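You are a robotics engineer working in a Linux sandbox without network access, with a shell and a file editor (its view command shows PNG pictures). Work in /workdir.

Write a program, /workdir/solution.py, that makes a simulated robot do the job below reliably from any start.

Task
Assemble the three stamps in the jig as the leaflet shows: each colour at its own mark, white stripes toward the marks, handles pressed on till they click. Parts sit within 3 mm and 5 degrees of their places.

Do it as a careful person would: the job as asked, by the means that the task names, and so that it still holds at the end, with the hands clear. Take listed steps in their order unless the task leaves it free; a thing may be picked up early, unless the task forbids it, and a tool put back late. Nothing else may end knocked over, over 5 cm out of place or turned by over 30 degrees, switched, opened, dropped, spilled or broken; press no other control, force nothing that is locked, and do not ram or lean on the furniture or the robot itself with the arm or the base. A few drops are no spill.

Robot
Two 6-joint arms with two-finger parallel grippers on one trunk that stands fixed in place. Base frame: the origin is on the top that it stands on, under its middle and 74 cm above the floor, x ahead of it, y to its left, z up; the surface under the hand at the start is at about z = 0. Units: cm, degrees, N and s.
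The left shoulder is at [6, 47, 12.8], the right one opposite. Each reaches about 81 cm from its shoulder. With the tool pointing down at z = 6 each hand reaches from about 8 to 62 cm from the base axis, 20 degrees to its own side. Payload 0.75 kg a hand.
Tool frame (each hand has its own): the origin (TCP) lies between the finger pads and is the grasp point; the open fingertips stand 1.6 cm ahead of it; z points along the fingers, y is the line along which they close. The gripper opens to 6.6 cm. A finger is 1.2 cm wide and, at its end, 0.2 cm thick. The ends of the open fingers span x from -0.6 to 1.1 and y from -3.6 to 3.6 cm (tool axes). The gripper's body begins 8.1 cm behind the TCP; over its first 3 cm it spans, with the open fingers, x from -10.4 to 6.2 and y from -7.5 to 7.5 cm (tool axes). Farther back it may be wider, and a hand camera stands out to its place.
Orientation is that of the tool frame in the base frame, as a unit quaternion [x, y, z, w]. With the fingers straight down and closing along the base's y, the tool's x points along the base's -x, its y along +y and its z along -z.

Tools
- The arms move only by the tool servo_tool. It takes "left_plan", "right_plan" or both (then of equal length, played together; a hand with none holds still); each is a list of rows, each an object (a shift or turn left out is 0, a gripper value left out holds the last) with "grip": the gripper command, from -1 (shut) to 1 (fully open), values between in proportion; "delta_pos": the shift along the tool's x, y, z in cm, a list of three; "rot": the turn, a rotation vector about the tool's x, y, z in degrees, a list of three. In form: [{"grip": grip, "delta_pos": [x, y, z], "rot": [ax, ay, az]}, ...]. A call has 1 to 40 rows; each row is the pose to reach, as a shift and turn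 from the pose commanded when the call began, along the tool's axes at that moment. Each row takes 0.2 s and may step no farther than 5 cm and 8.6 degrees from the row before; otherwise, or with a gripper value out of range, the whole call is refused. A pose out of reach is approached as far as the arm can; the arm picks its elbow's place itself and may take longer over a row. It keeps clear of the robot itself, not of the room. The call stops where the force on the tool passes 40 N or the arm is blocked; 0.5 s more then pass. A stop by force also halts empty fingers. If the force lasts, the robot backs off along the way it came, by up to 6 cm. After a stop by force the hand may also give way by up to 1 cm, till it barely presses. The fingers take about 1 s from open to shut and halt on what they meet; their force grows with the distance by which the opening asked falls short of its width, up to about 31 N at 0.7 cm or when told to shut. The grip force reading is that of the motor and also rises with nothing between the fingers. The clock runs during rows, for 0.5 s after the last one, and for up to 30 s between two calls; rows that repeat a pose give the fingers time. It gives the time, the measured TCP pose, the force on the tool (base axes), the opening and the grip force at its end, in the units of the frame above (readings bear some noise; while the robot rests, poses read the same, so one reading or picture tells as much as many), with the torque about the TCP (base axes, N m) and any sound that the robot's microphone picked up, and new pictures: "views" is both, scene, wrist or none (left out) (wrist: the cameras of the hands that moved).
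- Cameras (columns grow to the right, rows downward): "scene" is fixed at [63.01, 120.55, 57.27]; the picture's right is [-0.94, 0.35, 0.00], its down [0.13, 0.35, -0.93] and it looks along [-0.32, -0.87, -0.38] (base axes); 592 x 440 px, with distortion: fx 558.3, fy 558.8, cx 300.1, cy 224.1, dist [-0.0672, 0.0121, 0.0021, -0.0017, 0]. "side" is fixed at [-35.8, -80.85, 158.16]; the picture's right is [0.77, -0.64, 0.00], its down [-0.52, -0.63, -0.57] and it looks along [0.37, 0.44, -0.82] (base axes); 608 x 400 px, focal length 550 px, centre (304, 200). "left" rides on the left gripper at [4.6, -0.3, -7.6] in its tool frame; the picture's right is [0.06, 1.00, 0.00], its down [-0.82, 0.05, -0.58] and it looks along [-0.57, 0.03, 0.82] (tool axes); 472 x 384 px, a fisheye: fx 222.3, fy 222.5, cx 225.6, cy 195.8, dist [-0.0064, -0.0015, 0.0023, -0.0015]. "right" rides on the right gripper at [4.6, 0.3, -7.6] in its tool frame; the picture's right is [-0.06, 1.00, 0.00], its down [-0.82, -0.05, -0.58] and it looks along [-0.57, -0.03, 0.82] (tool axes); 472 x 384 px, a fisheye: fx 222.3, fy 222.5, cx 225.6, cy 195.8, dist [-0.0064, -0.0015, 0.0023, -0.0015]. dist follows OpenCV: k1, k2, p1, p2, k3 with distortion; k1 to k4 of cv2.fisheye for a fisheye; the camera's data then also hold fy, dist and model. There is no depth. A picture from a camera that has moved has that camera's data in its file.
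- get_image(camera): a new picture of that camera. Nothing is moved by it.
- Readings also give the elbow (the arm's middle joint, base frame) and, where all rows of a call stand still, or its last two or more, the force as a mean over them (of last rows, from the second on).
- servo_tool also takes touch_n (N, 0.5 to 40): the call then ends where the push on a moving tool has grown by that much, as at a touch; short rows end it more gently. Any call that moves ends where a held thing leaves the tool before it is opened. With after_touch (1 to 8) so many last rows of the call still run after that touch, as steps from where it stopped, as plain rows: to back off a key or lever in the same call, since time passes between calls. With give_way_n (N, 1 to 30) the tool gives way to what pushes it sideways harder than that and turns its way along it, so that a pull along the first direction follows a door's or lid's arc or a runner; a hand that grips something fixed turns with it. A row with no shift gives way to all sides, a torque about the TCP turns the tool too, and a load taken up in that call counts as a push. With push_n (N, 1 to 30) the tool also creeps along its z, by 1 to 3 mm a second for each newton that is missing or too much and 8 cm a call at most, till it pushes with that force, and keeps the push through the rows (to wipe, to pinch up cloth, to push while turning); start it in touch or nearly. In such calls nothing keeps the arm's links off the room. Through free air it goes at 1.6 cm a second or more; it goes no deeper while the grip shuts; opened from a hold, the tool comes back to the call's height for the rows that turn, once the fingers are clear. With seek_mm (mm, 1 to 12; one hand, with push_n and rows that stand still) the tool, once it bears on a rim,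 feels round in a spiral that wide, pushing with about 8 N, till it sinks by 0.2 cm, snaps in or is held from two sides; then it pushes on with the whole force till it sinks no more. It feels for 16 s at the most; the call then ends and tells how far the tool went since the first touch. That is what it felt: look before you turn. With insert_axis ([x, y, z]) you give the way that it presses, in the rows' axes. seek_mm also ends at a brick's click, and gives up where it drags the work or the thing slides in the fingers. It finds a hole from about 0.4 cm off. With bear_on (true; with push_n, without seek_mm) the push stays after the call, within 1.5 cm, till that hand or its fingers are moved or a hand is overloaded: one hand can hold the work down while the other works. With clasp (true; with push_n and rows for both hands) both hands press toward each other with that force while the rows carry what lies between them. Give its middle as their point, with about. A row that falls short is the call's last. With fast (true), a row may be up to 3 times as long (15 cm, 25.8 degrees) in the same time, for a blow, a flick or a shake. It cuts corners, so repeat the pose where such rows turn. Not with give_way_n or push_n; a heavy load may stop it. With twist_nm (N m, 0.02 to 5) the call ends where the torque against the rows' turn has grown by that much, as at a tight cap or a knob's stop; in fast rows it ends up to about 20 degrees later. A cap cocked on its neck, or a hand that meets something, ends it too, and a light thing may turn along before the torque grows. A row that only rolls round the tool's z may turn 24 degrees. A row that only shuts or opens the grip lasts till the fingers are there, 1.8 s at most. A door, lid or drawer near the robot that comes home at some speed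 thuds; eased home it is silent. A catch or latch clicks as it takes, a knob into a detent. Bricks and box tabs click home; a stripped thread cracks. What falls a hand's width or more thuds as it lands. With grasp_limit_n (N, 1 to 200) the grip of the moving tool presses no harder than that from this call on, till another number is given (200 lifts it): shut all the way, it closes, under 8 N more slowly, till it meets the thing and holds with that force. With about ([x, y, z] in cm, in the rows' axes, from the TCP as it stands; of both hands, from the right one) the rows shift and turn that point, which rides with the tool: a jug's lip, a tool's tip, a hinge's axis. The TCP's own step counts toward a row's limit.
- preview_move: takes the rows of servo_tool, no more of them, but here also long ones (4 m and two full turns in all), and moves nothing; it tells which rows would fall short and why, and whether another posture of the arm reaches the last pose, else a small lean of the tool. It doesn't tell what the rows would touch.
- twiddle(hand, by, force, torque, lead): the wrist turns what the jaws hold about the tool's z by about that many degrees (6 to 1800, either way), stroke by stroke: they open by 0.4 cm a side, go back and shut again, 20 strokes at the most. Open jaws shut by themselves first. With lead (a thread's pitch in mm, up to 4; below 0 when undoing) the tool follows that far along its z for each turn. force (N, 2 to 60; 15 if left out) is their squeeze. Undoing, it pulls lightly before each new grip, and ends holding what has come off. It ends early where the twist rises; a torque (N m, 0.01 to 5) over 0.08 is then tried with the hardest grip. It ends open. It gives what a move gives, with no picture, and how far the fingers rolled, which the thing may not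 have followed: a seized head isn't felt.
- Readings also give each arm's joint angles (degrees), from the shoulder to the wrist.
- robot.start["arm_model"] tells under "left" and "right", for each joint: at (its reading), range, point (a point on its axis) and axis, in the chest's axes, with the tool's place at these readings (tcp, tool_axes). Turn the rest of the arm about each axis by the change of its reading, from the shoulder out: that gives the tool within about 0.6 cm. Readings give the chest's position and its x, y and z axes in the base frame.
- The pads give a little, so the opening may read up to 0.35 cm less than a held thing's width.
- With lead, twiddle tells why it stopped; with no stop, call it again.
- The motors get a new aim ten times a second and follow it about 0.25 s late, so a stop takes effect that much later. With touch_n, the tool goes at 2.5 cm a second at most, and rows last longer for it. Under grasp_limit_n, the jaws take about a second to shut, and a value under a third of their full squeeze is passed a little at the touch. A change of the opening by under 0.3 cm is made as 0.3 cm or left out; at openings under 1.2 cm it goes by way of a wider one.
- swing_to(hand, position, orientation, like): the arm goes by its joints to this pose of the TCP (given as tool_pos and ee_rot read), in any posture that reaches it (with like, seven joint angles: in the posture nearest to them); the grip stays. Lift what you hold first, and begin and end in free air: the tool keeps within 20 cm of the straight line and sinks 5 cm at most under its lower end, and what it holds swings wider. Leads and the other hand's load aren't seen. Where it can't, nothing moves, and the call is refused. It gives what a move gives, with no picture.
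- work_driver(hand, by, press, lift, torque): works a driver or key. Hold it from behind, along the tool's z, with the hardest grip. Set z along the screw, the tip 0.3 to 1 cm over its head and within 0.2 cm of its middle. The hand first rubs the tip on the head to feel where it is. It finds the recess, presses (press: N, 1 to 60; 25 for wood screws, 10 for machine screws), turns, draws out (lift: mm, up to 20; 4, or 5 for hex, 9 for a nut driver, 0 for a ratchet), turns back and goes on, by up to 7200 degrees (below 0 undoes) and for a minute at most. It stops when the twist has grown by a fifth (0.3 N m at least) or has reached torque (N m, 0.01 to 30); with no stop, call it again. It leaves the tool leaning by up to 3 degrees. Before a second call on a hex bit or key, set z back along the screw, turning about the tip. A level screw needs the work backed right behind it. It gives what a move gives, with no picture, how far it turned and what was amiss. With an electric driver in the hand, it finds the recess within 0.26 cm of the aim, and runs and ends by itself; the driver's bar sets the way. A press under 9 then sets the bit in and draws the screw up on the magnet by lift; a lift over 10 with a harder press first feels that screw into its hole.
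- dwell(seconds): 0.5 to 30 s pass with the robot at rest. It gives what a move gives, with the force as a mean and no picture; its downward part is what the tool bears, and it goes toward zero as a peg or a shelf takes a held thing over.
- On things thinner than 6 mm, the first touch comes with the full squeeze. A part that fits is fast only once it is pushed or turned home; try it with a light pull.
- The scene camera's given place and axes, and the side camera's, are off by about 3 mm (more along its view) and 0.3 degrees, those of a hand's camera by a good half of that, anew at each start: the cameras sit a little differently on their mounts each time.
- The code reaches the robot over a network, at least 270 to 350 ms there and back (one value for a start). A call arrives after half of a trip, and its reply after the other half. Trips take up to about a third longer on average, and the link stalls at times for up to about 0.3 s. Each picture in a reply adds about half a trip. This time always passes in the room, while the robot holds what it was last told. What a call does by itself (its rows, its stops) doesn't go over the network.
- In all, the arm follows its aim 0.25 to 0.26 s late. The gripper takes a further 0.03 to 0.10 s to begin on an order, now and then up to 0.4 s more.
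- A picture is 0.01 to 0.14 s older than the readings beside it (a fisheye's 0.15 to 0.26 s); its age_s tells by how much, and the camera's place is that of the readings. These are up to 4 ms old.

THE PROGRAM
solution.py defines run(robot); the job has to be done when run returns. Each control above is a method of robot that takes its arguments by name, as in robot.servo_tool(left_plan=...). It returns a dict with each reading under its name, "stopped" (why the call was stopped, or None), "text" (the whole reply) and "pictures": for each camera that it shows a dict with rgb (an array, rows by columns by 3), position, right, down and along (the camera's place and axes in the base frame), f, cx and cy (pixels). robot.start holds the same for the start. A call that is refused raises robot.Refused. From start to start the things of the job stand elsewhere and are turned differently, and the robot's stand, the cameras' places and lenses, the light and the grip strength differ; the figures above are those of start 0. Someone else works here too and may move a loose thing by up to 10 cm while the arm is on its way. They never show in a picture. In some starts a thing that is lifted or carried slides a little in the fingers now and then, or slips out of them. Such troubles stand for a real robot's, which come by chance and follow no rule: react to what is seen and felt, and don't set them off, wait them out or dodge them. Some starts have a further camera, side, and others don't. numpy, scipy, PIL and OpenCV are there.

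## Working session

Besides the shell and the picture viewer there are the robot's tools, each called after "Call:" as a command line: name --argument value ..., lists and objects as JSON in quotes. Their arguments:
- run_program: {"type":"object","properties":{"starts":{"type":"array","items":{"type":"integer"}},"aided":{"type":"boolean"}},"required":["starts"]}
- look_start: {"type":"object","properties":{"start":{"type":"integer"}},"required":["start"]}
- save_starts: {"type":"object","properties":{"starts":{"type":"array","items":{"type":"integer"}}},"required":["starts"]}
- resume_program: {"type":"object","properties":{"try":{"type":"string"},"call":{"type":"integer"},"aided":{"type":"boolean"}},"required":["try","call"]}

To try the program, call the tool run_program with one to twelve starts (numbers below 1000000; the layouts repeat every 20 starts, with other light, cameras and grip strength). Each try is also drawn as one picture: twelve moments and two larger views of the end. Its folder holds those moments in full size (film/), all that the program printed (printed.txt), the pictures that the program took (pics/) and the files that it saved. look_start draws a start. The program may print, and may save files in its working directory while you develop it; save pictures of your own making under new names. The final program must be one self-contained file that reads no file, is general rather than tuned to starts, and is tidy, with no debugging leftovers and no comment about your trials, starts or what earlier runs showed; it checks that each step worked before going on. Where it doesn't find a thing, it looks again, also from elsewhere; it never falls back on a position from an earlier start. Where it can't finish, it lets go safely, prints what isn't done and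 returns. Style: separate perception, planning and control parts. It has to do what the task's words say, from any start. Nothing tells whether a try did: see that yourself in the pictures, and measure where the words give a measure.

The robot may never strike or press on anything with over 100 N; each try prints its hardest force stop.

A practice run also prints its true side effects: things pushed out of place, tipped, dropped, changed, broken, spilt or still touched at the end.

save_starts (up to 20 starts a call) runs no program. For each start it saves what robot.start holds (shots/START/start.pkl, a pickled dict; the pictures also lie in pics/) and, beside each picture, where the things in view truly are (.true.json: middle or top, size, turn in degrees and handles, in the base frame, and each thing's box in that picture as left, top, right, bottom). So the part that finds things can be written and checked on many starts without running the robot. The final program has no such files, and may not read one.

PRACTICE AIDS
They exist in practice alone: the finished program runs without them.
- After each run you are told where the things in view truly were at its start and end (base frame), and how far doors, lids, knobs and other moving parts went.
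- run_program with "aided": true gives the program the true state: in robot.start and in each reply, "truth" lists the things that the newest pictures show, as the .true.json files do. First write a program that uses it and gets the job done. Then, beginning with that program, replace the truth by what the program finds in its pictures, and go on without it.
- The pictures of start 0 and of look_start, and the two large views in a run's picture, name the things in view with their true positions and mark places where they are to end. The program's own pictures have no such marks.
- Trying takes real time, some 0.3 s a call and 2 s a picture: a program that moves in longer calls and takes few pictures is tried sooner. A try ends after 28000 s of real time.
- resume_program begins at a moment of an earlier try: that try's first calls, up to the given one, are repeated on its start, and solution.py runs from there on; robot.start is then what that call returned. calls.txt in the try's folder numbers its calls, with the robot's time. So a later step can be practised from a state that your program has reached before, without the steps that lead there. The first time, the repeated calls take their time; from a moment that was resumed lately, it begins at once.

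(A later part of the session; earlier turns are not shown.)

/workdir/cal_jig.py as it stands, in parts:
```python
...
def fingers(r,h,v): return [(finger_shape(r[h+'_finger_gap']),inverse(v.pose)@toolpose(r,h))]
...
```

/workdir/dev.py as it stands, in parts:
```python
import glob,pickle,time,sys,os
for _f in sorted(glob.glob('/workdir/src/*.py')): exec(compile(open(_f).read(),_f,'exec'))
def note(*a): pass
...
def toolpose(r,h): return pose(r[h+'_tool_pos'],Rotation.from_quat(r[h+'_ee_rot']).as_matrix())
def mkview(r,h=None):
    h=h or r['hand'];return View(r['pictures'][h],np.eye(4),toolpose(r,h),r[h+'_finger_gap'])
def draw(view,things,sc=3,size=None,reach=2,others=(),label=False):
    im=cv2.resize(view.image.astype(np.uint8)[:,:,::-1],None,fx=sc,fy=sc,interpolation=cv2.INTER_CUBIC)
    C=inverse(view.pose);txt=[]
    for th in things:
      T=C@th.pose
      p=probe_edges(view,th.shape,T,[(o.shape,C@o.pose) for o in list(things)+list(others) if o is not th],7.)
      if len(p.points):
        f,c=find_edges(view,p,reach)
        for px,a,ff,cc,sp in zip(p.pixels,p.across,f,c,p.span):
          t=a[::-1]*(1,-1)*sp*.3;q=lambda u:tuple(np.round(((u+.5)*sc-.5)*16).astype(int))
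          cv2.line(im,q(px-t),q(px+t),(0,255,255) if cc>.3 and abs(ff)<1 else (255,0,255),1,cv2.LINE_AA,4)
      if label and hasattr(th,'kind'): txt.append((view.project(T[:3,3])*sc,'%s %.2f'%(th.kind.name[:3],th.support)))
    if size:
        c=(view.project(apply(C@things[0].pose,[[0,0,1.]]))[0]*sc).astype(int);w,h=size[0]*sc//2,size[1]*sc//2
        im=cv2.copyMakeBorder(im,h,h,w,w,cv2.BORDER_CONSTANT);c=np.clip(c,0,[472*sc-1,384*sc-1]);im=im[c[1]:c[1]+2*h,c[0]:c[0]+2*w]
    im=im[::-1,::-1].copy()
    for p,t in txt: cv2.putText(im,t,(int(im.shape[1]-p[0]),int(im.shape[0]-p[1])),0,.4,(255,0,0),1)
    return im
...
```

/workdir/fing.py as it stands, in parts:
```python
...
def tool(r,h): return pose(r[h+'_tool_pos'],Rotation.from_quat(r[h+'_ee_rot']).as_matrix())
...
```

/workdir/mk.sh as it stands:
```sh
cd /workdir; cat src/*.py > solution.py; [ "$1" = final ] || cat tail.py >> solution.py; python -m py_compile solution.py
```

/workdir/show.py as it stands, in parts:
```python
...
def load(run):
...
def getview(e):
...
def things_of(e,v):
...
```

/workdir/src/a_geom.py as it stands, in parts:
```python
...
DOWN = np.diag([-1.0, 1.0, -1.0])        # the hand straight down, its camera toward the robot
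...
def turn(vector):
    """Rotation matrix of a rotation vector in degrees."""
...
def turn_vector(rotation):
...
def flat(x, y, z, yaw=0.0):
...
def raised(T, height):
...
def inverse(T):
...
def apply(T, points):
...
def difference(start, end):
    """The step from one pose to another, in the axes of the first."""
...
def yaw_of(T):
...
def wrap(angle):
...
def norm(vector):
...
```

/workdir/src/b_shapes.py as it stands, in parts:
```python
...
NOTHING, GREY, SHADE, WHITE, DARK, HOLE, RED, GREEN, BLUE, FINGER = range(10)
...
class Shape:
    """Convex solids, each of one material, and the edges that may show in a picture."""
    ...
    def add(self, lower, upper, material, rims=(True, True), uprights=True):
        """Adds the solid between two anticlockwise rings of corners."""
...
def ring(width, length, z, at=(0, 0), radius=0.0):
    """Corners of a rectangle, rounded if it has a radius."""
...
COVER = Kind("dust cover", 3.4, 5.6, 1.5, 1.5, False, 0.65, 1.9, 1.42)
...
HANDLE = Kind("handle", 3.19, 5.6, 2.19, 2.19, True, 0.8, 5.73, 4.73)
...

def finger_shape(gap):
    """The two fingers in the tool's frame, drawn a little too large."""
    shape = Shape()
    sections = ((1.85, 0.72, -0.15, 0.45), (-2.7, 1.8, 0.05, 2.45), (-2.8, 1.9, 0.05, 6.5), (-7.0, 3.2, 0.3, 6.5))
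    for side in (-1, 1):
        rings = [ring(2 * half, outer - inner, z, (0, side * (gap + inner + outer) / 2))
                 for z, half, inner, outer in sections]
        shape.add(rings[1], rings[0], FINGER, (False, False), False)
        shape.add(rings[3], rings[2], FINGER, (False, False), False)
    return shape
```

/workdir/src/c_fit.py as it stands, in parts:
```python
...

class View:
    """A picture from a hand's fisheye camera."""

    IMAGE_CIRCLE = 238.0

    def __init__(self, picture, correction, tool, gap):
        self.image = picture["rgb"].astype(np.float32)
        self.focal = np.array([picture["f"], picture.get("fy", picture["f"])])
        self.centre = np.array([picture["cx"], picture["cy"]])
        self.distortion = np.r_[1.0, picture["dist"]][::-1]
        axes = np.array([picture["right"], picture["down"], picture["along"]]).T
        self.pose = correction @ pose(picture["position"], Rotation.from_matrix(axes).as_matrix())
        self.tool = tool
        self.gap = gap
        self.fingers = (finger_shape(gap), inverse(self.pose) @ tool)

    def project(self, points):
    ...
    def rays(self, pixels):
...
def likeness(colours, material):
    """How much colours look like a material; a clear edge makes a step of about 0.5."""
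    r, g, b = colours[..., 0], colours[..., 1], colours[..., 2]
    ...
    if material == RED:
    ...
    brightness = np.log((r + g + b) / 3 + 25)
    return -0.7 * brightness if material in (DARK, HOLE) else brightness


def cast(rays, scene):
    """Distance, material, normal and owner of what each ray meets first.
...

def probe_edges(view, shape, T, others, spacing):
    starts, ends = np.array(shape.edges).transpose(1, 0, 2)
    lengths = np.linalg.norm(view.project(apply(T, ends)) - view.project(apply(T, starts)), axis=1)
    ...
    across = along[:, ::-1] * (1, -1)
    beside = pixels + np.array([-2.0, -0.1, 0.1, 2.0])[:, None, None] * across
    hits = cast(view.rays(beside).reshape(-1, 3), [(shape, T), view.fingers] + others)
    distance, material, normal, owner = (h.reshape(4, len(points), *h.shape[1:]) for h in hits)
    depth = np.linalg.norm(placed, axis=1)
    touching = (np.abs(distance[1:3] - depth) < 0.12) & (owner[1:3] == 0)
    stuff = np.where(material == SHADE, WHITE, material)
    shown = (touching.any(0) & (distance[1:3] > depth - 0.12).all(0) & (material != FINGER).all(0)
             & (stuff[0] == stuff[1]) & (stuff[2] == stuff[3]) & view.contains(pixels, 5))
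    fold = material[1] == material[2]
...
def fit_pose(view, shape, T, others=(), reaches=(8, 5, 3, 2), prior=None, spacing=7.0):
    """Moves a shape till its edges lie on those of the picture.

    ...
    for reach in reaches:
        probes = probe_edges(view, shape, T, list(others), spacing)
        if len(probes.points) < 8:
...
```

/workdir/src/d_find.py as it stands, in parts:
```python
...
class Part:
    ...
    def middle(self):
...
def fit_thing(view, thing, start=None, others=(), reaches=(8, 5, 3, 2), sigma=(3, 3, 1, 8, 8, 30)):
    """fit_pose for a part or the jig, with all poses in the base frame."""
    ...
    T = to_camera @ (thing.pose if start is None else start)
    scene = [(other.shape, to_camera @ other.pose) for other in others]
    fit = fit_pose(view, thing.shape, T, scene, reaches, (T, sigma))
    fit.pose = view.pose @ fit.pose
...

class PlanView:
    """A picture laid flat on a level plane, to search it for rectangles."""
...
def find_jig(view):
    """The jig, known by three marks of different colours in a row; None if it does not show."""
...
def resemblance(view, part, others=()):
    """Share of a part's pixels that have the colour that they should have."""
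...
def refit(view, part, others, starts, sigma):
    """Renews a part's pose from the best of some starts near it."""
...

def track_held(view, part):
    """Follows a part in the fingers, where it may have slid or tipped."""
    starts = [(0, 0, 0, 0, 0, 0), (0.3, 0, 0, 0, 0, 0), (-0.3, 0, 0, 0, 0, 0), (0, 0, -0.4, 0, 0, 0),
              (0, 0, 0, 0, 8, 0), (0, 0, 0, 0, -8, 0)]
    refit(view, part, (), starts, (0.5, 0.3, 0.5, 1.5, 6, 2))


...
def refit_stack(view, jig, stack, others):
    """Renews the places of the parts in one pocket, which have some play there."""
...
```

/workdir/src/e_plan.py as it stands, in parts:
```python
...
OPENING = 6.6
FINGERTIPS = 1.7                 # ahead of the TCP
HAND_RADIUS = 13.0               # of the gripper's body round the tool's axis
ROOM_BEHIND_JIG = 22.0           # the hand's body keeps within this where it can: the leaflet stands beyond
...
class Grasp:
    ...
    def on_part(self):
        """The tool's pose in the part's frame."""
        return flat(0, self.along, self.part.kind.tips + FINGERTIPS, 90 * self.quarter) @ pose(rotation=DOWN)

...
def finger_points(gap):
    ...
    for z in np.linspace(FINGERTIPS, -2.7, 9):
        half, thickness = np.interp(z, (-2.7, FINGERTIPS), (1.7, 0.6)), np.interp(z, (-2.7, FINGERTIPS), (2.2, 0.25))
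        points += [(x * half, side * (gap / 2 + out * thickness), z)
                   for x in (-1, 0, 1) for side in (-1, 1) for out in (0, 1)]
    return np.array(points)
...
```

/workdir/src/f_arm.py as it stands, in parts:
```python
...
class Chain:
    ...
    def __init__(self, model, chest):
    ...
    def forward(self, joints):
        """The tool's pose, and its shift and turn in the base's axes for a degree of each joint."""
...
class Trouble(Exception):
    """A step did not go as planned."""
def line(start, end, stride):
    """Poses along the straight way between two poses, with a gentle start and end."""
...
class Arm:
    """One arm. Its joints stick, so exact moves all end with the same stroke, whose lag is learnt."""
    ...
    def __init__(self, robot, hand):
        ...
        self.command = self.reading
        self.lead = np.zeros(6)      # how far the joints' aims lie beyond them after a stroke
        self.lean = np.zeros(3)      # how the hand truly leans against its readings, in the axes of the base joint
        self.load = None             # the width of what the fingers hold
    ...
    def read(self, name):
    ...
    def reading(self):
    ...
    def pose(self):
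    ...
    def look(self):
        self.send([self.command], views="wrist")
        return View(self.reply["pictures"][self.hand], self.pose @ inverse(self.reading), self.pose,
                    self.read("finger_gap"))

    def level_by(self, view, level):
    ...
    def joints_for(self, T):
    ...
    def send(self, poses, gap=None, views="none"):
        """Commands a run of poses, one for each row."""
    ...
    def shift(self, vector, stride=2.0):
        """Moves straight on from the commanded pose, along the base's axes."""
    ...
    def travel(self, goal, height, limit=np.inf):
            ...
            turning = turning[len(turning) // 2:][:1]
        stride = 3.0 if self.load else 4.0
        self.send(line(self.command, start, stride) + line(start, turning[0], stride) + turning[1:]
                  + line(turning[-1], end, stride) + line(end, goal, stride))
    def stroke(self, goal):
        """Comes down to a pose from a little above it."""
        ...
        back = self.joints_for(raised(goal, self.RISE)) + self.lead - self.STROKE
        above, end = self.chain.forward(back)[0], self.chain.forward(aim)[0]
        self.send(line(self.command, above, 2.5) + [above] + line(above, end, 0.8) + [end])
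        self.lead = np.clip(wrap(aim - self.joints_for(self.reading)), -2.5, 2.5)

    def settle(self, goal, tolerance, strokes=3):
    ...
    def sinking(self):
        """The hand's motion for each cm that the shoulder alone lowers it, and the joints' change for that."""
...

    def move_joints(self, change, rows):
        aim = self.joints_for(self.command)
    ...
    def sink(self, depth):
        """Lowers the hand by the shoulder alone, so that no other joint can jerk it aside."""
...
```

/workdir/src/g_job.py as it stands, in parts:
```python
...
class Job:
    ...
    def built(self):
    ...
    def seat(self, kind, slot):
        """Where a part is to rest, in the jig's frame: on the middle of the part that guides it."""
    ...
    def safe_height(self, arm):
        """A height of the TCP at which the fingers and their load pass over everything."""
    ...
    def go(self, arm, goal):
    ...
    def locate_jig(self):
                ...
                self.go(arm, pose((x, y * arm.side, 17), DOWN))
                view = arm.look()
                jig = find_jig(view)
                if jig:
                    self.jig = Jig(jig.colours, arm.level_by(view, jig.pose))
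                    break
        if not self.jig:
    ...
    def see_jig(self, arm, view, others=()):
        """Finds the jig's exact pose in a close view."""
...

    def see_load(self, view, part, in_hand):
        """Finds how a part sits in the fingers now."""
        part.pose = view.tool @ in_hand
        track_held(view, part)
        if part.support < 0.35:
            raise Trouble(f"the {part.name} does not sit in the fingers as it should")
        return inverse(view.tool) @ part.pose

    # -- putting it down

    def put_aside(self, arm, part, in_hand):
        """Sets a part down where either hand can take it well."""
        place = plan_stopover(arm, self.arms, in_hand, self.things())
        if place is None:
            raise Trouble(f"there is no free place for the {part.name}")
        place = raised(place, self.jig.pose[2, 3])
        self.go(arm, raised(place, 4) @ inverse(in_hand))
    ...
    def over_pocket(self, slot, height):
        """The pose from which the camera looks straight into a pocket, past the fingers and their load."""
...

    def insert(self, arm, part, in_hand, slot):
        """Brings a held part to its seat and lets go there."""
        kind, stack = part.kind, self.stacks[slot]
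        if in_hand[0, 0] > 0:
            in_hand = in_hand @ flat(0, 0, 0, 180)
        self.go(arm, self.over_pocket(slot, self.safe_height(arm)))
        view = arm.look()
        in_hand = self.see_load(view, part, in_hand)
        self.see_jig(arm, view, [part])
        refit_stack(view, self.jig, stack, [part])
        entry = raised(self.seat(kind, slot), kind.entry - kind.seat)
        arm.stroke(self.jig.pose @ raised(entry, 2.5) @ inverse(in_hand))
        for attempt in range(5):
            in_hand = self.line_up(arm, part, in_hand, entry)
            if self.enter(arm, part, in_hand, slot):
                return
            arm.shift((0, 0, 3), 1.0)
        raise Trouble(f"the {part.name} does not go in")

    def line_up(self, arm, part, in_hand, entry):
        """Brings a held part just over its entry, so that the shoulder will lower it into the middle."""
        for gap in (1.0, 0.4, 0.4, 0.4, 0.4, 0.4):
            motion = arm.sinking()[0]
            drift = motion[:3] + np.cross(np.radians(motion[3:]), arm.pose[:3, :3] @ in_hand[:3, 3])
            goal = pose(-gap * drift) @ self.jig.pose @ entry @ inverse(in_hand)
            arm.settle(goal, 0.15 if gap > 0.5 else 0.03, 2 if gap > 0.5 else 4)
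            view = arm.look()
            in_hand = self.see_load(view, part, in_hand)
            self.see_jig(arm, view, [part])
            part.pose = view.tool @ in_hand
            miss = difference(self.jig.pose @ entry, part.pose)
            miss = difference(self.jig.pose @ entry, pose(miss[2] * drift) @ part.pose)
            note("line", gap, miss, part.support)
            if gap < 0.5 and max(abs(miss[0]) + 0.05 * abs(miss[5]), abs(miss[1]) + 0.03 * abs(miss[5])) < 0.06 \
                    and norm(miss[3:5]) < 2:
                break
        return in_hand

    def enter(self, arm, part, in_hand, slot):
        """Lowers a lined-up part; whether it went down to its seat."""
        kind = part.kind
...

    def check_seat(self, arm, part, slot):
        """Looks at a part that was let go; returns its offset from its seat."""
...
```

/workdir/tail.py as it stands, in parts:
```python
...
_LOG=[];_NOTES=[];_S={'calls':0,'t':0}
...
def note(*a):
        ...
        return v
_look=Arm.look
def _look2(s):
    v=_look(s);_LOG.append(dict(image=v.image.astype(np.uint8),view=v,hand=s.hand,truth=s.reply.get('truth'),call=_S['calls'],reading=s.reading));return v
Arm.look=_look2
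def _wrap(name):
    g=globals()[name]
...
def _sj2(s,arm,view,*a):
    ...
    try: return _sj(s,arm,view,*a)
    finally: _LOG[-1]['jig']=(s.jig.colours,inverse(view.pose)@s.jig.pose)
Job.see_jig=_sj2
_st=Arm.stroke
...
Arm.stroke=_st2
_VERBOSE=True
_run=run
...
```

```bash
cd /workdir && python - <<'E'
import re
def sub(f,a,b,n=1):
    s=open(f).read();assert s.count(a)>=1,(f,a);open(f,'w').write(s.replace(a,b) if n==0 else s.replace(a,b,n))
s=open('src/b_shapes.py').read()
s=s[:s.index('def finger_shape')]+'''FINGERTIPS, FINGER_X = 1.66, 0.37        # the middle of the fingers' ends, along the tool's z and x


def finger_section(z):
    """Where a finger begins and ends along the tool's x, and how thick it is."""
    return np.array([-0.12, 0.86, 0.2]) + (FINGERTIPS - z) * np.array([-0.17, 0.195, 0.45])


def finger_shape(gap):
    """The two fingers in the tool's frame; its edges are the outline that the hand's camera sees of their ends."""
    shape = Shape()
    for side in (-1, 1):
        rings = [ring(last - first, thickness, z, ((first + last) / 2, side * (gap + thickness) / 2))
                 for z, (first, last, thickness) in ((FINGERTIPS, finger_section(FINGERTIPS)), (-1, finger_section(-1)),
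                                                     (-2.7, finger_section(-2.7)), (-2.7, (-1.5, 2.0, 6.5)),
                                                     (-7, (-3.2, 3.2, 6.5)))]
        shape.add(rings[2], rings[0], FINGER, (False, False), False)
        shape.add(rings[4], rings[3], FINGER, (False, False), False)
        inner_far, inner_near, outer_near = (2, 3, 0) if side > 0 else (1, 0, 3)
        shape.edges += [(rings[0][inner_far], rings[1][inner_far]), (rings[0][inner_far], rings[0][inner_near]),
                        (rings[0][outer_near], rings[1][outer_near])]
    return shape
'''
open('src/b_shapes.py','w').write(s)
f='src/c_fit.py'
sub(f,'''    def __init__(self, picture, correction, tool, gap):''','''    def __init__(self, picture, tool, mount, gap):''')
sub(f,'''        axes = np.array([picture["right"], picture["down"], picture["along"]]).T
        self.pose = correction @ pose(picture["position"], Rotation.from_matrix(axes).as_matrix())
        self.tool = tool
        self.gap = gap
        self.fingers = (finger_shape(gap), inverse(self.pose) @ tool)
''','''        self.tool, self.pose, self.gap = tool, tool @ mount, gap
        self.fingers = (finger_shape(gap), inverse(mount))
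''')
sub(f,'''class View:''','''def camera_pose(picture):
    axes = np.array([picture["right"], picture["down"], picture["along"]]).T
    return pose(picture["position"], Rotation.from_matrix(axes).as_matrix())


class View:''')
sub(f,"if material in (DARK, HOLE) else","if material in (DARK, HOLE, FINGER) else")
sub(f,"def probe_edges(view, shape, T, others, spacing):\n",'def probe_edges(view, shape, T, others, reach, spacing):\n    """Leaves out what is hidden, and where an edge of another thing lies within reach (pixels)."""\n')
sub(f,'''    beside = pixels + np.array([-2.0, -0.1, 0.1, 2.0])[:, None, None] * across
    hits = cast(view.rays(beside).reshape(-1, 3), [(shape, T), view.fingers] + others)
    distance, material, normal, owner = (h.reshape(4, len(points), *h.shape[1:]) for h in hits)
''','''    beside = pixels + np.array([-2.0, -0.1, 0.1, 2.0, -reach - 2, reach + 2])[:, None, None] * across
    hits = cast(view.rays(beside).reshape(-1, 3), [(shape, T)] + others)
    distance, material, normal, owner = (h.reshape(6, len(points), *h.shape[1:]) for h in hits)
    alone = ((owner[4:] == 0) | (owner[[0, 3]] == 0) | (material[4:] == material[[0, 3]])).all(0)
''')
sub(f,'''(distance[1:3] > depth - 0.12).all(0) & (material != FINGER).all(0)
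''','''(distance[1:3] > depth - 0.12).all(0) & alone
             & ((material[:4] != FINGER) | (owner[:4] == 0)).all(0)
''')
sub(f,"probe_edges(view, shape, T, list(others), spacing)","probe_edges(view, shape, T, list(others), reach, spacing)")
f='src/d_find.py'
sub(f,"    scene = [(other.shape, to_camera @ other.pose) for other in others]\n    fit =","    scene = [view.fingers] + [(other.shape, to_camera @ other.pose) for other in others]\n    fit =")
sub(f,'''class PlanView:''','''def find_mount(view):
    """The camera's exact pose on the hand, from the outline of the fingers; None if that does not show."""
    shape, T = view.fingers
    fit = fit_pose(view, shape, T, (), (12, 8, 5, 3, 2), (T, (0.3, 0.3, 0.3, 0.1, 0.1, 0.2)), 4.0)
    return inverse(fit.pose) if fit.support > 0.6 else None


class PlanView:''')
sub(f,'''def track_held(view, part):
    """Follows a part in the fingers, where it may have slid or tipped."""
    starts = [(0, 0, 0, 0, 0, 0), (0.3, 0, 0, 0, 0, 0), (-0.3, 0, 0, 0, 0, 0), (0, 0, -0.4, 0, 0, 0),
              (0, 0, 0, 0, 8, 0), (0, 0, 0, 0, -8, 0)]
    refit(view, part, (), starts, (0.5, 0.3, 0.5, 1.5, 6, 2))
''','''def track_held(view, part, others):
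    """Follows a part in the fingers. It can slide only along them and tip about the line between them."""
    crosswise = abs(view.tool[:3, 1] @ part.pose[:3, 0]) > 0.7
    axes = [1, 0, 2, 4, 3, 5] if crosswise else slice(None)
    steady = Part(part.kind, part.colour, part.pose)
    steady.pose = (fit := fit_thing(view, steady, None, others, (3, 2, 2),
                                    np.array([0.08, 0.03, 0.08, 0.3, 1.0, 0.3])[axes])).pose
    steady.support = fit.support * resemblance(view, steady, others)
    starts = np.array([(0, 0, 0, 0, 0, 0), (0.35, 0, 0, 0, 0, 0), (-0.35, 0, 0, 0, 0, 0), (0, 0, -0.45, 0, 0, 0),
                       (0, 0, 0.45, 0, 0, 0), (0, 0, 0, 0, 10, 0), (0, 0, 0, 0, -10, 0)])
    refit(view, part, others, starts[:, axes], np.array([0.5, 0.05, 0.5, 0.5, 8, 0.5])[axes])
    if part.support < steady.support + 0.1:
        part.pose, part.support = steady.pose, steady.support
''')
f='src/e_plan.py'
sub(f,"FINGERTIPS = 1.7                 # ahead of the TCP\n","")
sub(f,"90 * self.quarter) @ pose(rotation=DOWN)","90 * self.quarter) @ pose((FINGER_X, 0, 0), DOWN)")
sub(f,'''        half, thickness = np.interp(z, (-2.7, FINGERTIPS), (1.7, 0.6)), np.interp(z, (-2.7, FINGERTIPS), (2.2, 0.25))
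        points += [(x * half, side * (gap / 2 + out * thickness), z)
                   for x in (-1, 0, 1) for side in (-1, 1) for out in (0, 1)]''','''        first, last, thickness = finger_section(z)
        points += [(x, side * (gap / 2 + out), z)
                   for x in np.linspace(first - 0.1, last + 0.1, 3) for side in (-1, 1) for out in (0, thickness + 0.05)]''')
f='src/f_arm.py'
sub(f,'''        self.lead = np.zeros(6)      # how far the joints' aims lie beyond them after a stroke
''','''        self.mount = inverse(self.reading) @ camera_pose(self.reply["pictures"][hand])
        self.lead = np.zeros(6)      # how far the joints' aims lie beyond them after a stroke
        self.strokes = 0             # since the last travel
''')
sub(f,'''        return View(self.reply["pictures"][self.hand], self.pose @ inverse(self.reading), self.pose,
                    self.read("finger_gap"))
''','''        return self.view()

    def view(self):
        return View(self.reply["pictures"][self.hand], self.pose, self.mount, self.read("finger_gap"))

    def calibrate(self):
        """Learns from the last picture how the camera sits on the hand; whether that worked."""
        mount = find_mount(self.view())
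        self.mount = self.mount if mount is None else mount
        return mount is not None
''')
sub(f,'''        stride = 3.0 if self.load else 4.0
''','''        stride, self.strokes = 3.0 if self.load else 4.0, 0
''')
sub(f,'''        above, end = self.chain.forward(back)[0], self.chain.forward(aim)[0]
        self.send(line(self.command, above, 2.5) + [above] + line(above, end, 0.8) + [end])
        self.lead = np.clip(wrap(aim - self.joints_for(self.reading)), -2.5, 2.5)
''','''        way = [self.chain.forward(joints)[0] for joints in np.linspace(back, aim, 9)]
        self.send(line(self.command, way[0], 2.0) + way + way[-1:])
        self.strokes += 1
        if self.reading[2, 3] < goal[2, 3] + 0.5 or self.strokes == 1:
            lag = np.clip(wrap(aim - self.joints_for(self.reading)), -1.5, 1.5)
            self.lead += (lag - self.lead) * max(0.25, 1 / (self.strokes + 0.5))
''')
sub('dev.py',"return View(r['pictures'][h],np.eye(4),toolpose(r,h),r[h+'_finger_gap'])","return View(r['pictures'][h],toolpose(r,h),inverse(toolpose(r,h))@camera_pose(r['pictures'][h]),r[h+'_finger_gap'])")
sub('dev.py',"[(o.shape,C@o.pose) for o in list(things)+list(others) if o is not th],7.)","[view.fingers]+[(o.shape,C@o.pose) for o in list(things)+list(others) if o is not th],2,7.)")
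E
cat > /tmp/b.py <<'E'
exec(open('/workdir/show.py').read().split("if __name__")[0])
D=[]
for s in range(20):
    r=pickle.load(open(f'/workdir/shots/{s}/start.pkl','rb'))
    for h in('left','right'):
        v=mkview(r,h);shape,T=v.fingers
        fit = fit_pose(v, shape, T, (), (12, 8, 5, 3, 2), (T, (0.3, 0.3, 0.3, 0.1, 0.1, 0.2)), 4.0)
        D.append(np.r_[difference(T,fit.pose),fit.support,fit.amount])
D=np.array(D);print(D[:6],D.mean(0),D.std(0),D[:,6].min())
L=load('009')
for i in (0,2,3,4,5,11,12):
    v=getview(L[i]);m=find_mount(v);print(i,L[i]['hand'],difference(v.fingers[1],inverse(m)))
    if L[i]['hand']=='left' and i<11: M=m
def view(i):
    v=getview(L[i]);v.pose=v.tool@M;v.fingers=(v.fingers[0],inverse(M));return v
v=view(12);p=things_of(L[12],v)[0];print(difference(pose(rotation=DOWN),inverse(v.tool)@p.pose))
ih=inverse(v.tool)@p.pose;ih=pose((ih[0,3],0,2.35),DOWN)
for i in range(13,27):
    e=L[i];v=view(i);th=things_of(e,v);j=th[1]
    p=Part(COVER,WHITE,v.tool@ih);t0=time.time();track_held(v,p,[j]);ih=inverse(v.tool)@p.pose
    t=min([t for t in e['truth'] if 'dust' in t['name']],key=lambda t:norm(np.array(t['centre'])-p.middle))
    print(i,difference(pose(rotation=DOWN),ih),'%.2f'%p.support,apply(inverse(j.pose),p.middle)-(np.array(t['centre'])-[34,-3,0]),'%.2f'%(time.time()-t0))
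E
python /tmp/b.py
```

```text
[[ 0.03 -0.04  0.02 -0.01 -0.   -0.03  0.99 57.04]
 [-0.15 -0.06  0.11  0.   -0.01  0.08  0.93 53.24]
 [ 0.31  0.16 -0.26 -0.03 -0.    0.18  0.97 58.14]
 [-0.09 -0.19 -0.14 -0.01 -0.    0.15  0.99 58.73]
 [-0.11  0.06  0.07 -0.02  0.01  0.07  0.99 56.53]
 [ 0.09 -0.04  0.09  0.01 -0.    0.04  0.97 56.27]] [-0.   -0.04 -0.01  0.    0.    0.03  0.98 56.95] [0.15 0.13 0.18 0.02 0.   0.1  0.01 1.44] 0.9328042773859837
0 left [-0.06  0.35 -0.28 -0.02 -0.   -0.  ]
2 left [-0.06  0.34 -0.31 -0.02 -0.   -0.01]
3 left [-0.1   0.3  -0.3  -0.02 -0.01  0.01]
4 left [-0.09  0.33 -0.3  -0.02 -0.    0.01]
5 left [-0.12  0.33 -0.29 -0.02  0.    0.01]
11 left [ 0.1   0.4  -0.29 -0.03  0.    0.08]
12 left [ 0.11  0.41 -0.29 -0.03 -0.    0.05]
[  0.16  -0.41  -4.36  -0.27   0.18 179.99]
13 [ 0.09  0.01 -2.56  0.03  0.03 -0.13] 0.74 [ 0.04 -0.01  0.11] 0.14
14 [ 0.1   0.02 -2.6   0.07 -0.03 -0.24] 0.68 [-0.05 -0.    0.1 ] 0.15
15 [ 0.11  0.02 -2.6   0.09 -0.2  -0.28] 0.66 [ 0.05 -0.    0.07] 0.14
16 [ 0.11  0.02 -2.6   0.11 -0.29 -0.33] 0.68 [ 0.03 -0.02  0.02] 0.15
17 [ 0.12  0.02 -2.56  0.11 -0.87 -0.32] 0.52 [ 0.03 -0.03  0.15] 0.13
18 [ 0.14  0.03 -2.54  0.06 -2.21 -0.23] 0.63 [ 0.04 -0.    0.1 ] 0.13
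19 [ 0.15  0.03 -2.54  0.04 -2.7  -0.19] 0.51 [ 0.05 -0.03  0.07] 0.13
20 [ 0.16  0.04 -2.53  0.02 -3.06 -0.16] 0.55 [0.02 0.04 0.1 ] 0.13
21 [ 0.18  0.04 -2.52 -0.   -3.97 -0.15] 0.54 [ 0.03 -0.03  0.07] 0.13
22 [ 0.21  0.04 -2.45 -0.   -6.06 -0.14] 0.62 [ 0.02 -0.02  0.1 ] 0.14
23 [ 0.25  0.04 -2.51 -0.01 -7.18 -0.11] 0.53 [ 0.08 -0.04  0.03] 0.13
24 [  0.37   0.04  -2.15  -0.03 -18.    -0.03] 0.68 [0.04 0.03 0.14] 0.13
25 [  0.42   0.02  -2.25  -0.05 -17.87   0.05] 0.80 [ 0.1  -0.03 -0.2 ] 0.13
26 [  0.44   0.01  -2.28  -0.07 -17.86   0.15] 0.77 [ 0.09 -0.05 -0.2 ] 0.13
```

```bash
cd /workdir && cat > /tmp/c.py <<'E'
exec(open('/workdir/show.py').read().split("if __name__")[0])
L=load('009')
for i in range(0,16):
    v=getview(L[i]);m=find_mount(v)
    print(i,L[i]['hand'],'given',inverse(v.fingers[1])[:3,3],turn_vector(inverse(v.fingers[1])),'fit',None if m is None else m[:3,3],v.tool[:3,3],'%.0f'%yaw_of(v.tool@pose(rotation=DOWN)),v.gap)
E
python /tmp/c.py
```

```text
0 left given [ 4.54 -0.22 -7.61] [-28.13 -26.44  83.54] fit [ 4.6  -0.57 -7.33] [34.9   4.22 16.21] 0 6.59
1 right given [ 4.75  0.27 -7.51] [-26.96 -28.6   90.18] fit [ 4.78  0.36 -7.63] [35.1  -3.07 16.11] -0 6.59
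2 left given [ 4.53 -0.21 -7.64] [-28.01 -26.5   83.58] fit [ 4.6  -0.54 -7.33] [48.79 27.21 20.27] 0 6.59
3 left given [ 4.5  -0.27 -7.63] [-28.12 -26.48  83.6 ] fit [ 4.61 -0.56 -7.33] [38.13 27.14 20.03] -0 6.59
4 left given [ 4.51 -0.21 -7.64] [-28.01 -26.57  83.59] fit [ 4.6  -0.54 -7.34] [26.99 27.22 20.49] 0 6.59
5 left given [ 4.49 -0.22 -7.63] [-28.02 -26.53  83.59] fit [ 4.61 -0.55 -7.34] [16.1  27.11 20.69] 0 6.59
6 right given [ 4.75  0.28 -7.5 ] [-26.94 -28.6   90.13] fit [ 4.78  0.36 -7.63] [ 48.74 -32.78  20.26] -0 6.59
7 right given [ 4.73  0.26 -7.5 ] [-26.94 -28.6   90.09] fit [ 4.78  0.36 -7.63] [ 38.11 -32.87  20.2 ] -0 6.59
8 right given [ 4.74  0.26 -7.54] [-26.84 -28.56  90.13] fit [ 4.77  0.37 -7.64] [ 27.03 -32.87  20.62] -0 6.59
9 right given [ 4.75  0.25 -7.53] [-26.94 -28.65  90.08] fit [ 4.79  0.37 -7.62] [ 16.09 -32.73  20.91] -0 6.59
10 left given [ 4.73 -0.17 -7.63] [-28.19 -26.47  83.6 ] fit [ 4.61 -0.57 -7.34] [22.13 36.79 11.33] -95 6.59
11 left given [ 4.7  -0.18 -7.63] [-28.14 -26.35  83.66] fit [ 4.6  -0.58 -7.35] [22.57 38.22  7.24] -95 6.59
12 left given [ 4.72 -0.18 -7.63] [-28.23 -26.44  83.6 ] fit [ 4.61 -0.58 -7.34] [22.51 38.1   4.88] -95 6.59
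13 left given [ 4.52 -0.2  -7.65] [-28.08 -26.44  83.59] fit [ 4.57 -0.54 -7.24] [38.37  5.5   9.13] -3 5.47
14 left given [ 4.54 -0.24 -7.59] [-28.21 -26.57  83.5 ] fit [ 4.58 -0.54 -7.2 ] [34.65  4.74  5.59] 1 5.47
15 left given [ 4.52 -0.21 -7.66] [-28.1  -26.51  83.58] fit [ 4.57 -0.53 -7.19] [34.64  4.81  4.8 ] 0 5.47
```

```bash
cd /workdir && cat > ed.py <<'E'
def sub(f,a,b,n=1):
    f='/workdir/'+f if '/' in f or f=='tail.py' else __import__('glob').glob('/workdir/src/'+f+'*')[0]
    s=open(f).read();assert s.count(a)>=1,(f,a);open(f,'w').write(s.replace(a,b) if n==0 else s.replace(a,b,n))
def between(f,a,b,new):
    f='/workdir/'+f if '/' in f or f=='tail.py' else __import__('glob').glob('/workdir/src/'+f+'*')[0]
    s=open(f).read();i=s.index(a);j=s.index(b,i+1) if b else len(s);open(f,'w').write(s[:i]+new+s[j:])
E
python - <<'E'
from ed import *
sub('g','''                view = arm.look()
                jig = find_jig(view)
''','''                arm.look()
                arm.calibrate()
                view = arm.view()
                jig = find_jig(view)
''')
between('g','    def see_load(','    # -- putting it down','''    def see_load(self, view, part, in_hand):
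        """Finds how a part sits in the fingers now."""
        part.pose = view.tool @ in_hand
        track_held(view, part, [self.jig, *self.built()])
        note("held", difference(pose(rotation=DOWN), inverse(view.tool) @ part.pose), part.support)
        if part.support < 0.3:
            raise Trouble(f"the {part.name} does not sit in the fingers as it should")
        return inverse(view.tool) @ part.pose

    def see_jig_and_load(self, arm, part, in_hand):
        view = arm.look()
        part.pose = view.tool @ in_hand
        self.see_jig(arm, view, [part])
        return view, self.see_load(view, part, in_hand)

''')
between('g','    def insert(','    def check_seat(','''    def insert(self, arm, part, in_hand, slot):
        """Brings a held part to its seat."""
        kind, stack = part.kind, self.stacks[slot]
        if in_hand[0, 0] > 0:
            in_hand = in_hand @ flat(0, 0, 0, 180)
        self.go(arm, self.over_pocket(slot, self.safe_height(arm)))
        view, in_hand = self.see_jig_and_load(arm, part, in_hand)
        refit_stack(view, self.jig, stack, [part])
        entry = raised(self.seat(kind, slot), kind.entry - kind.seat)
        for attempt in range(5):
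            arm.stroke(self.jig.pose @ raised(entry, 1.5) @ inverse(in_hand))
            in_hand = self.see_jig_and_load(arm, part, in_hand)[1]
            in_hand = self.line_up(arm, part, in_hand, entry)
            if self.enter(arm, part, in_hand, slot):
                return
            arm.shift((0, 0, 3), 1.0)
        raise Trouble(f"the {part.name} does not go in")

    def line_up(self, arm, part, in_hand, entry):
        """Brings a held part just over its entry, so that the shoulder will lower it into the middle."""
        def misfit():
            target = self.jig.pose @ entry
            landed = arm.sunk(arm.pose, difference(target, arm.pose @ in_hand)[2]) @ in_hand
            x, y, _, roll, pitch, yaw = difference(target, landed)
            note("  misfit", [x, y, roll, pitch, yaw], difference(target, arm.pose @ in_hand)[2])
            return max(abs(x) + 0.05 * abs(yaw), abs(y) + 0.03 * abs(yaw), 0.03 * np.hypot(roll, pitch))

        for count, tolerance in enumerate(np.linspace(0.04, 0.08, 12)):
            arm.stroke(arm.sunk(self.jig.pose @ entry @ inverse(in_hand), -0.5))
            if misfit() < tolerance or count % 4 == 3:
                in_hand = self.see_jig_and_load(arm, part, in_hand)[1]
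                if misfit() < tolerance + 0.01:
                    break
        return in_hand

    def enter(self, arm, part, in_hand, slot):
        """Lowers a lined-up part; whether it went down to its seat."""
        kind = part.kind

        def height():
            return (inverse(self.jig.pose) @ arm.pose @ in_hand)[2, 3]

        arm.sink(height() - kind.entry + 0.6)
        note("sunk", height() - kind.entry, arm.read("ft_force"))
        in_hand = self.see_jig_and_load(arm, part, in_hand)[1]
        note("seen", height() - kind.entry, difference(self.jig.pose @ self.seat(kind, slot), part.pose))
        if height() > kind.entry - 0.2:
            return False
        arm.shift((0, 0, min(0, kind.seat - height()) - 0.15), 0.4)
        note("down", height() - kind.seat, arm.read("ft_force"))
        self.see_jig_and_load(arm, part, in_hand)
        miss = difference(self.jig.pose @ self.seat(kind, slot), part.pose)
        note("in", miss)
        return miss[2] < max(0.25, kind.entry - kind.seat - 0.5 if kind is not HANDLE else 0.8) and norm(miss[3:5]) < 5

''')
sub('f','''    def move_joints(''','''    def sunk(self, T, depth):
        """Where the shoulder alone takes a pose near the present one by lowering it."""
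        motion = self.sinking()[0] * depth
        return pose(T[:3, 3] + motion[:3], turn(motion[3:]) @ T[:3, :3])

    def move_joints(''')
sub('tail.py',"_VERBOSE=True","_VERBOSE=False")
sub('tail.py','''    finally: _LOG[-1]['jig']=(s.jig.colours,inverse(view.pose)@s.jig.pose)
''','''    finally: _LOG[-1]['jig']=(s.jig.colours,inverse(view.pose)@s.jig.pose);_LOG[-1]['view']=view
''')
sub('tail.py',"_look=Arm.look\ndef _look2(s):\n    v=_look(s);_LOG","_look=Arm.look\ndef _look2(s):\n    v=_look(s)\n    tr=[t for t in s.reply.get('truth') or [] if norm(np.array(t['centre'][:2])-s.reading[:2,3])<2.5 and 'jig' not in t['name'] and 'board' not in t['name']]\n    _LOG")
sub('tail.py',"reading=s.reading));return v","reading=s.reading))\n    if tr: note('      TRUTH',[(t['name'][:9],t['centre'],t['yaw'],t['tilt']) for t in tr])\n    return v")
E
sh mk.sh
```

```text
(no output)
```

Call:
run_program --starts '[26]' --aided true

```text
start 26: the program ran to its end; ended at 789 s after 347 calls; force stops 0; side effects: stamp die blue is still touched; picture: runs/011_start26/film.png
truly, at the start (base frame, cm): dust cover middle [22.0, 38.0, 1.4], turned 175.0 degrees; red die holder middle [31.3, 14.2, 2.5], turned 80.0 degrees; stamp housing middle [21.7, -27.2, 1.5], turned 7.0 degrees; dust cover middle [33.0, 28.7, 1.4], turned -170.0 degrees; blue die holder middle [41.4, 22.2, 2.7], turned 78.0 degrees; stamp housing middle [34.7, -20.8, 1.4], turned 143.0 degrees; dust cover middle [46.1, 16.2, 1.4], turned 176.0 degrees; green die holder middle [8.7, 18.5, 2.1], turned 141.0 degrees; stamp housing middle [39.5, -30.4, 1.5], turned -115.0 degrees; red stamp handle middle [50.0, -32.1, 1.6], turned -41.0 degrees; blue stamp handle middle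 [22.1, -36.3, 1.7], turned 109.0 degrees; green stamp handle middle [41.8, -39.3, 1.7], turned -172.0 degrees; stamp jig middle [34.0, -3.0, 1.0], turned -90.0 degrees; cover board middle [35.0, 27.5, 0.3], turned -90.0 degrees; stamp leaflet middle [61.0, -3.0, 13.3], turned -90.0 degrees; handle board middle [34.2, -34.2, 0.3], turned -89.0 degrees
truly, at the end (base frame, cm): dust cover middle [34.7, -11.3, 2.2], turned -90.0 degrees; red die holder middle [34.7, 5.2, 3.8], turned -90.0 degrees; stamp housing middle [21.7, -27.2, 1.5], turned 7.0 degrees; dust cover middle [34.7, 5.3, 2.2], turned 90.0 degrees; blue die holder middle [34.3, -3.3, 6.4], turned -90.0 degrees; stamp housing middle [34.7, -20.8, 1.4], turned 143.0 degrees; dust cover middle [34.7, -3.0, 2.2], turned -90.0 degrees; green die holder middle [34.7, -11.3, 3.8], turned -90.0 degrees; stamp housing middle [39.5, -30.4, 1.5], turned -115.0 degrees; red stamp handle middle [50.0, -32.1, 1.6], turned -41.0 degrees; blue stamp handle middle [22.1, -36.3, 1.7], turned 109.0 degrees; green stamp handle middle [41.8, -39.3, 1.7], turned -172.0 degrees; stamp jig middle [34.0, -3.0, 1.0], turned -90.0 degrees; cover board middle [35.0, 27.5, 0.3], turned -90.0 degrees; stamp leaflet middle [61.0, -3.0, 13.3], turned -90.0 degrees; printed yellow t-shirt middle [32.1, 51.3, 3.2], its own corners (two of the hem, then the upper outer ends) [[32.5, 43.4, 0.1], [31.7, 50.6, 0.1], [41.9, 56.2, 0.1], [24.4, 45.8, 0.1]], the middle of its top edge [34.3, 59.7, 0.5], 20% lying open
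Traceback (most recent call last):
  File "solution.py", line 1458, in run
    try: _run(_Rob(robot))
         ~~~~^^^^^^^^^^^^^
  File "solution.py", line 1403, in run
    Job(robot).work()
    ~~~~~~~~~~~~~~~^^
  File "solution.py", line 1397, in work
    self.add_part(kind, slots)
    ~~~~~~~~~~~~~^^^^^^^^^^^^^
  File "solution.py", line 1374, in add_part
    self.insert(arm, part, in_hand, slot)
    ~~~~~~~~~~~^^^^^^^^^^^^^^^^^^^^^^^^^^
  File "solution.py", line 1289, in insert
    raise Trouble(f"the {part.name} does not go in")
<run_path>.Trouble: the blue die holder does not go in

calls 347 pics 100 cpu 33
```

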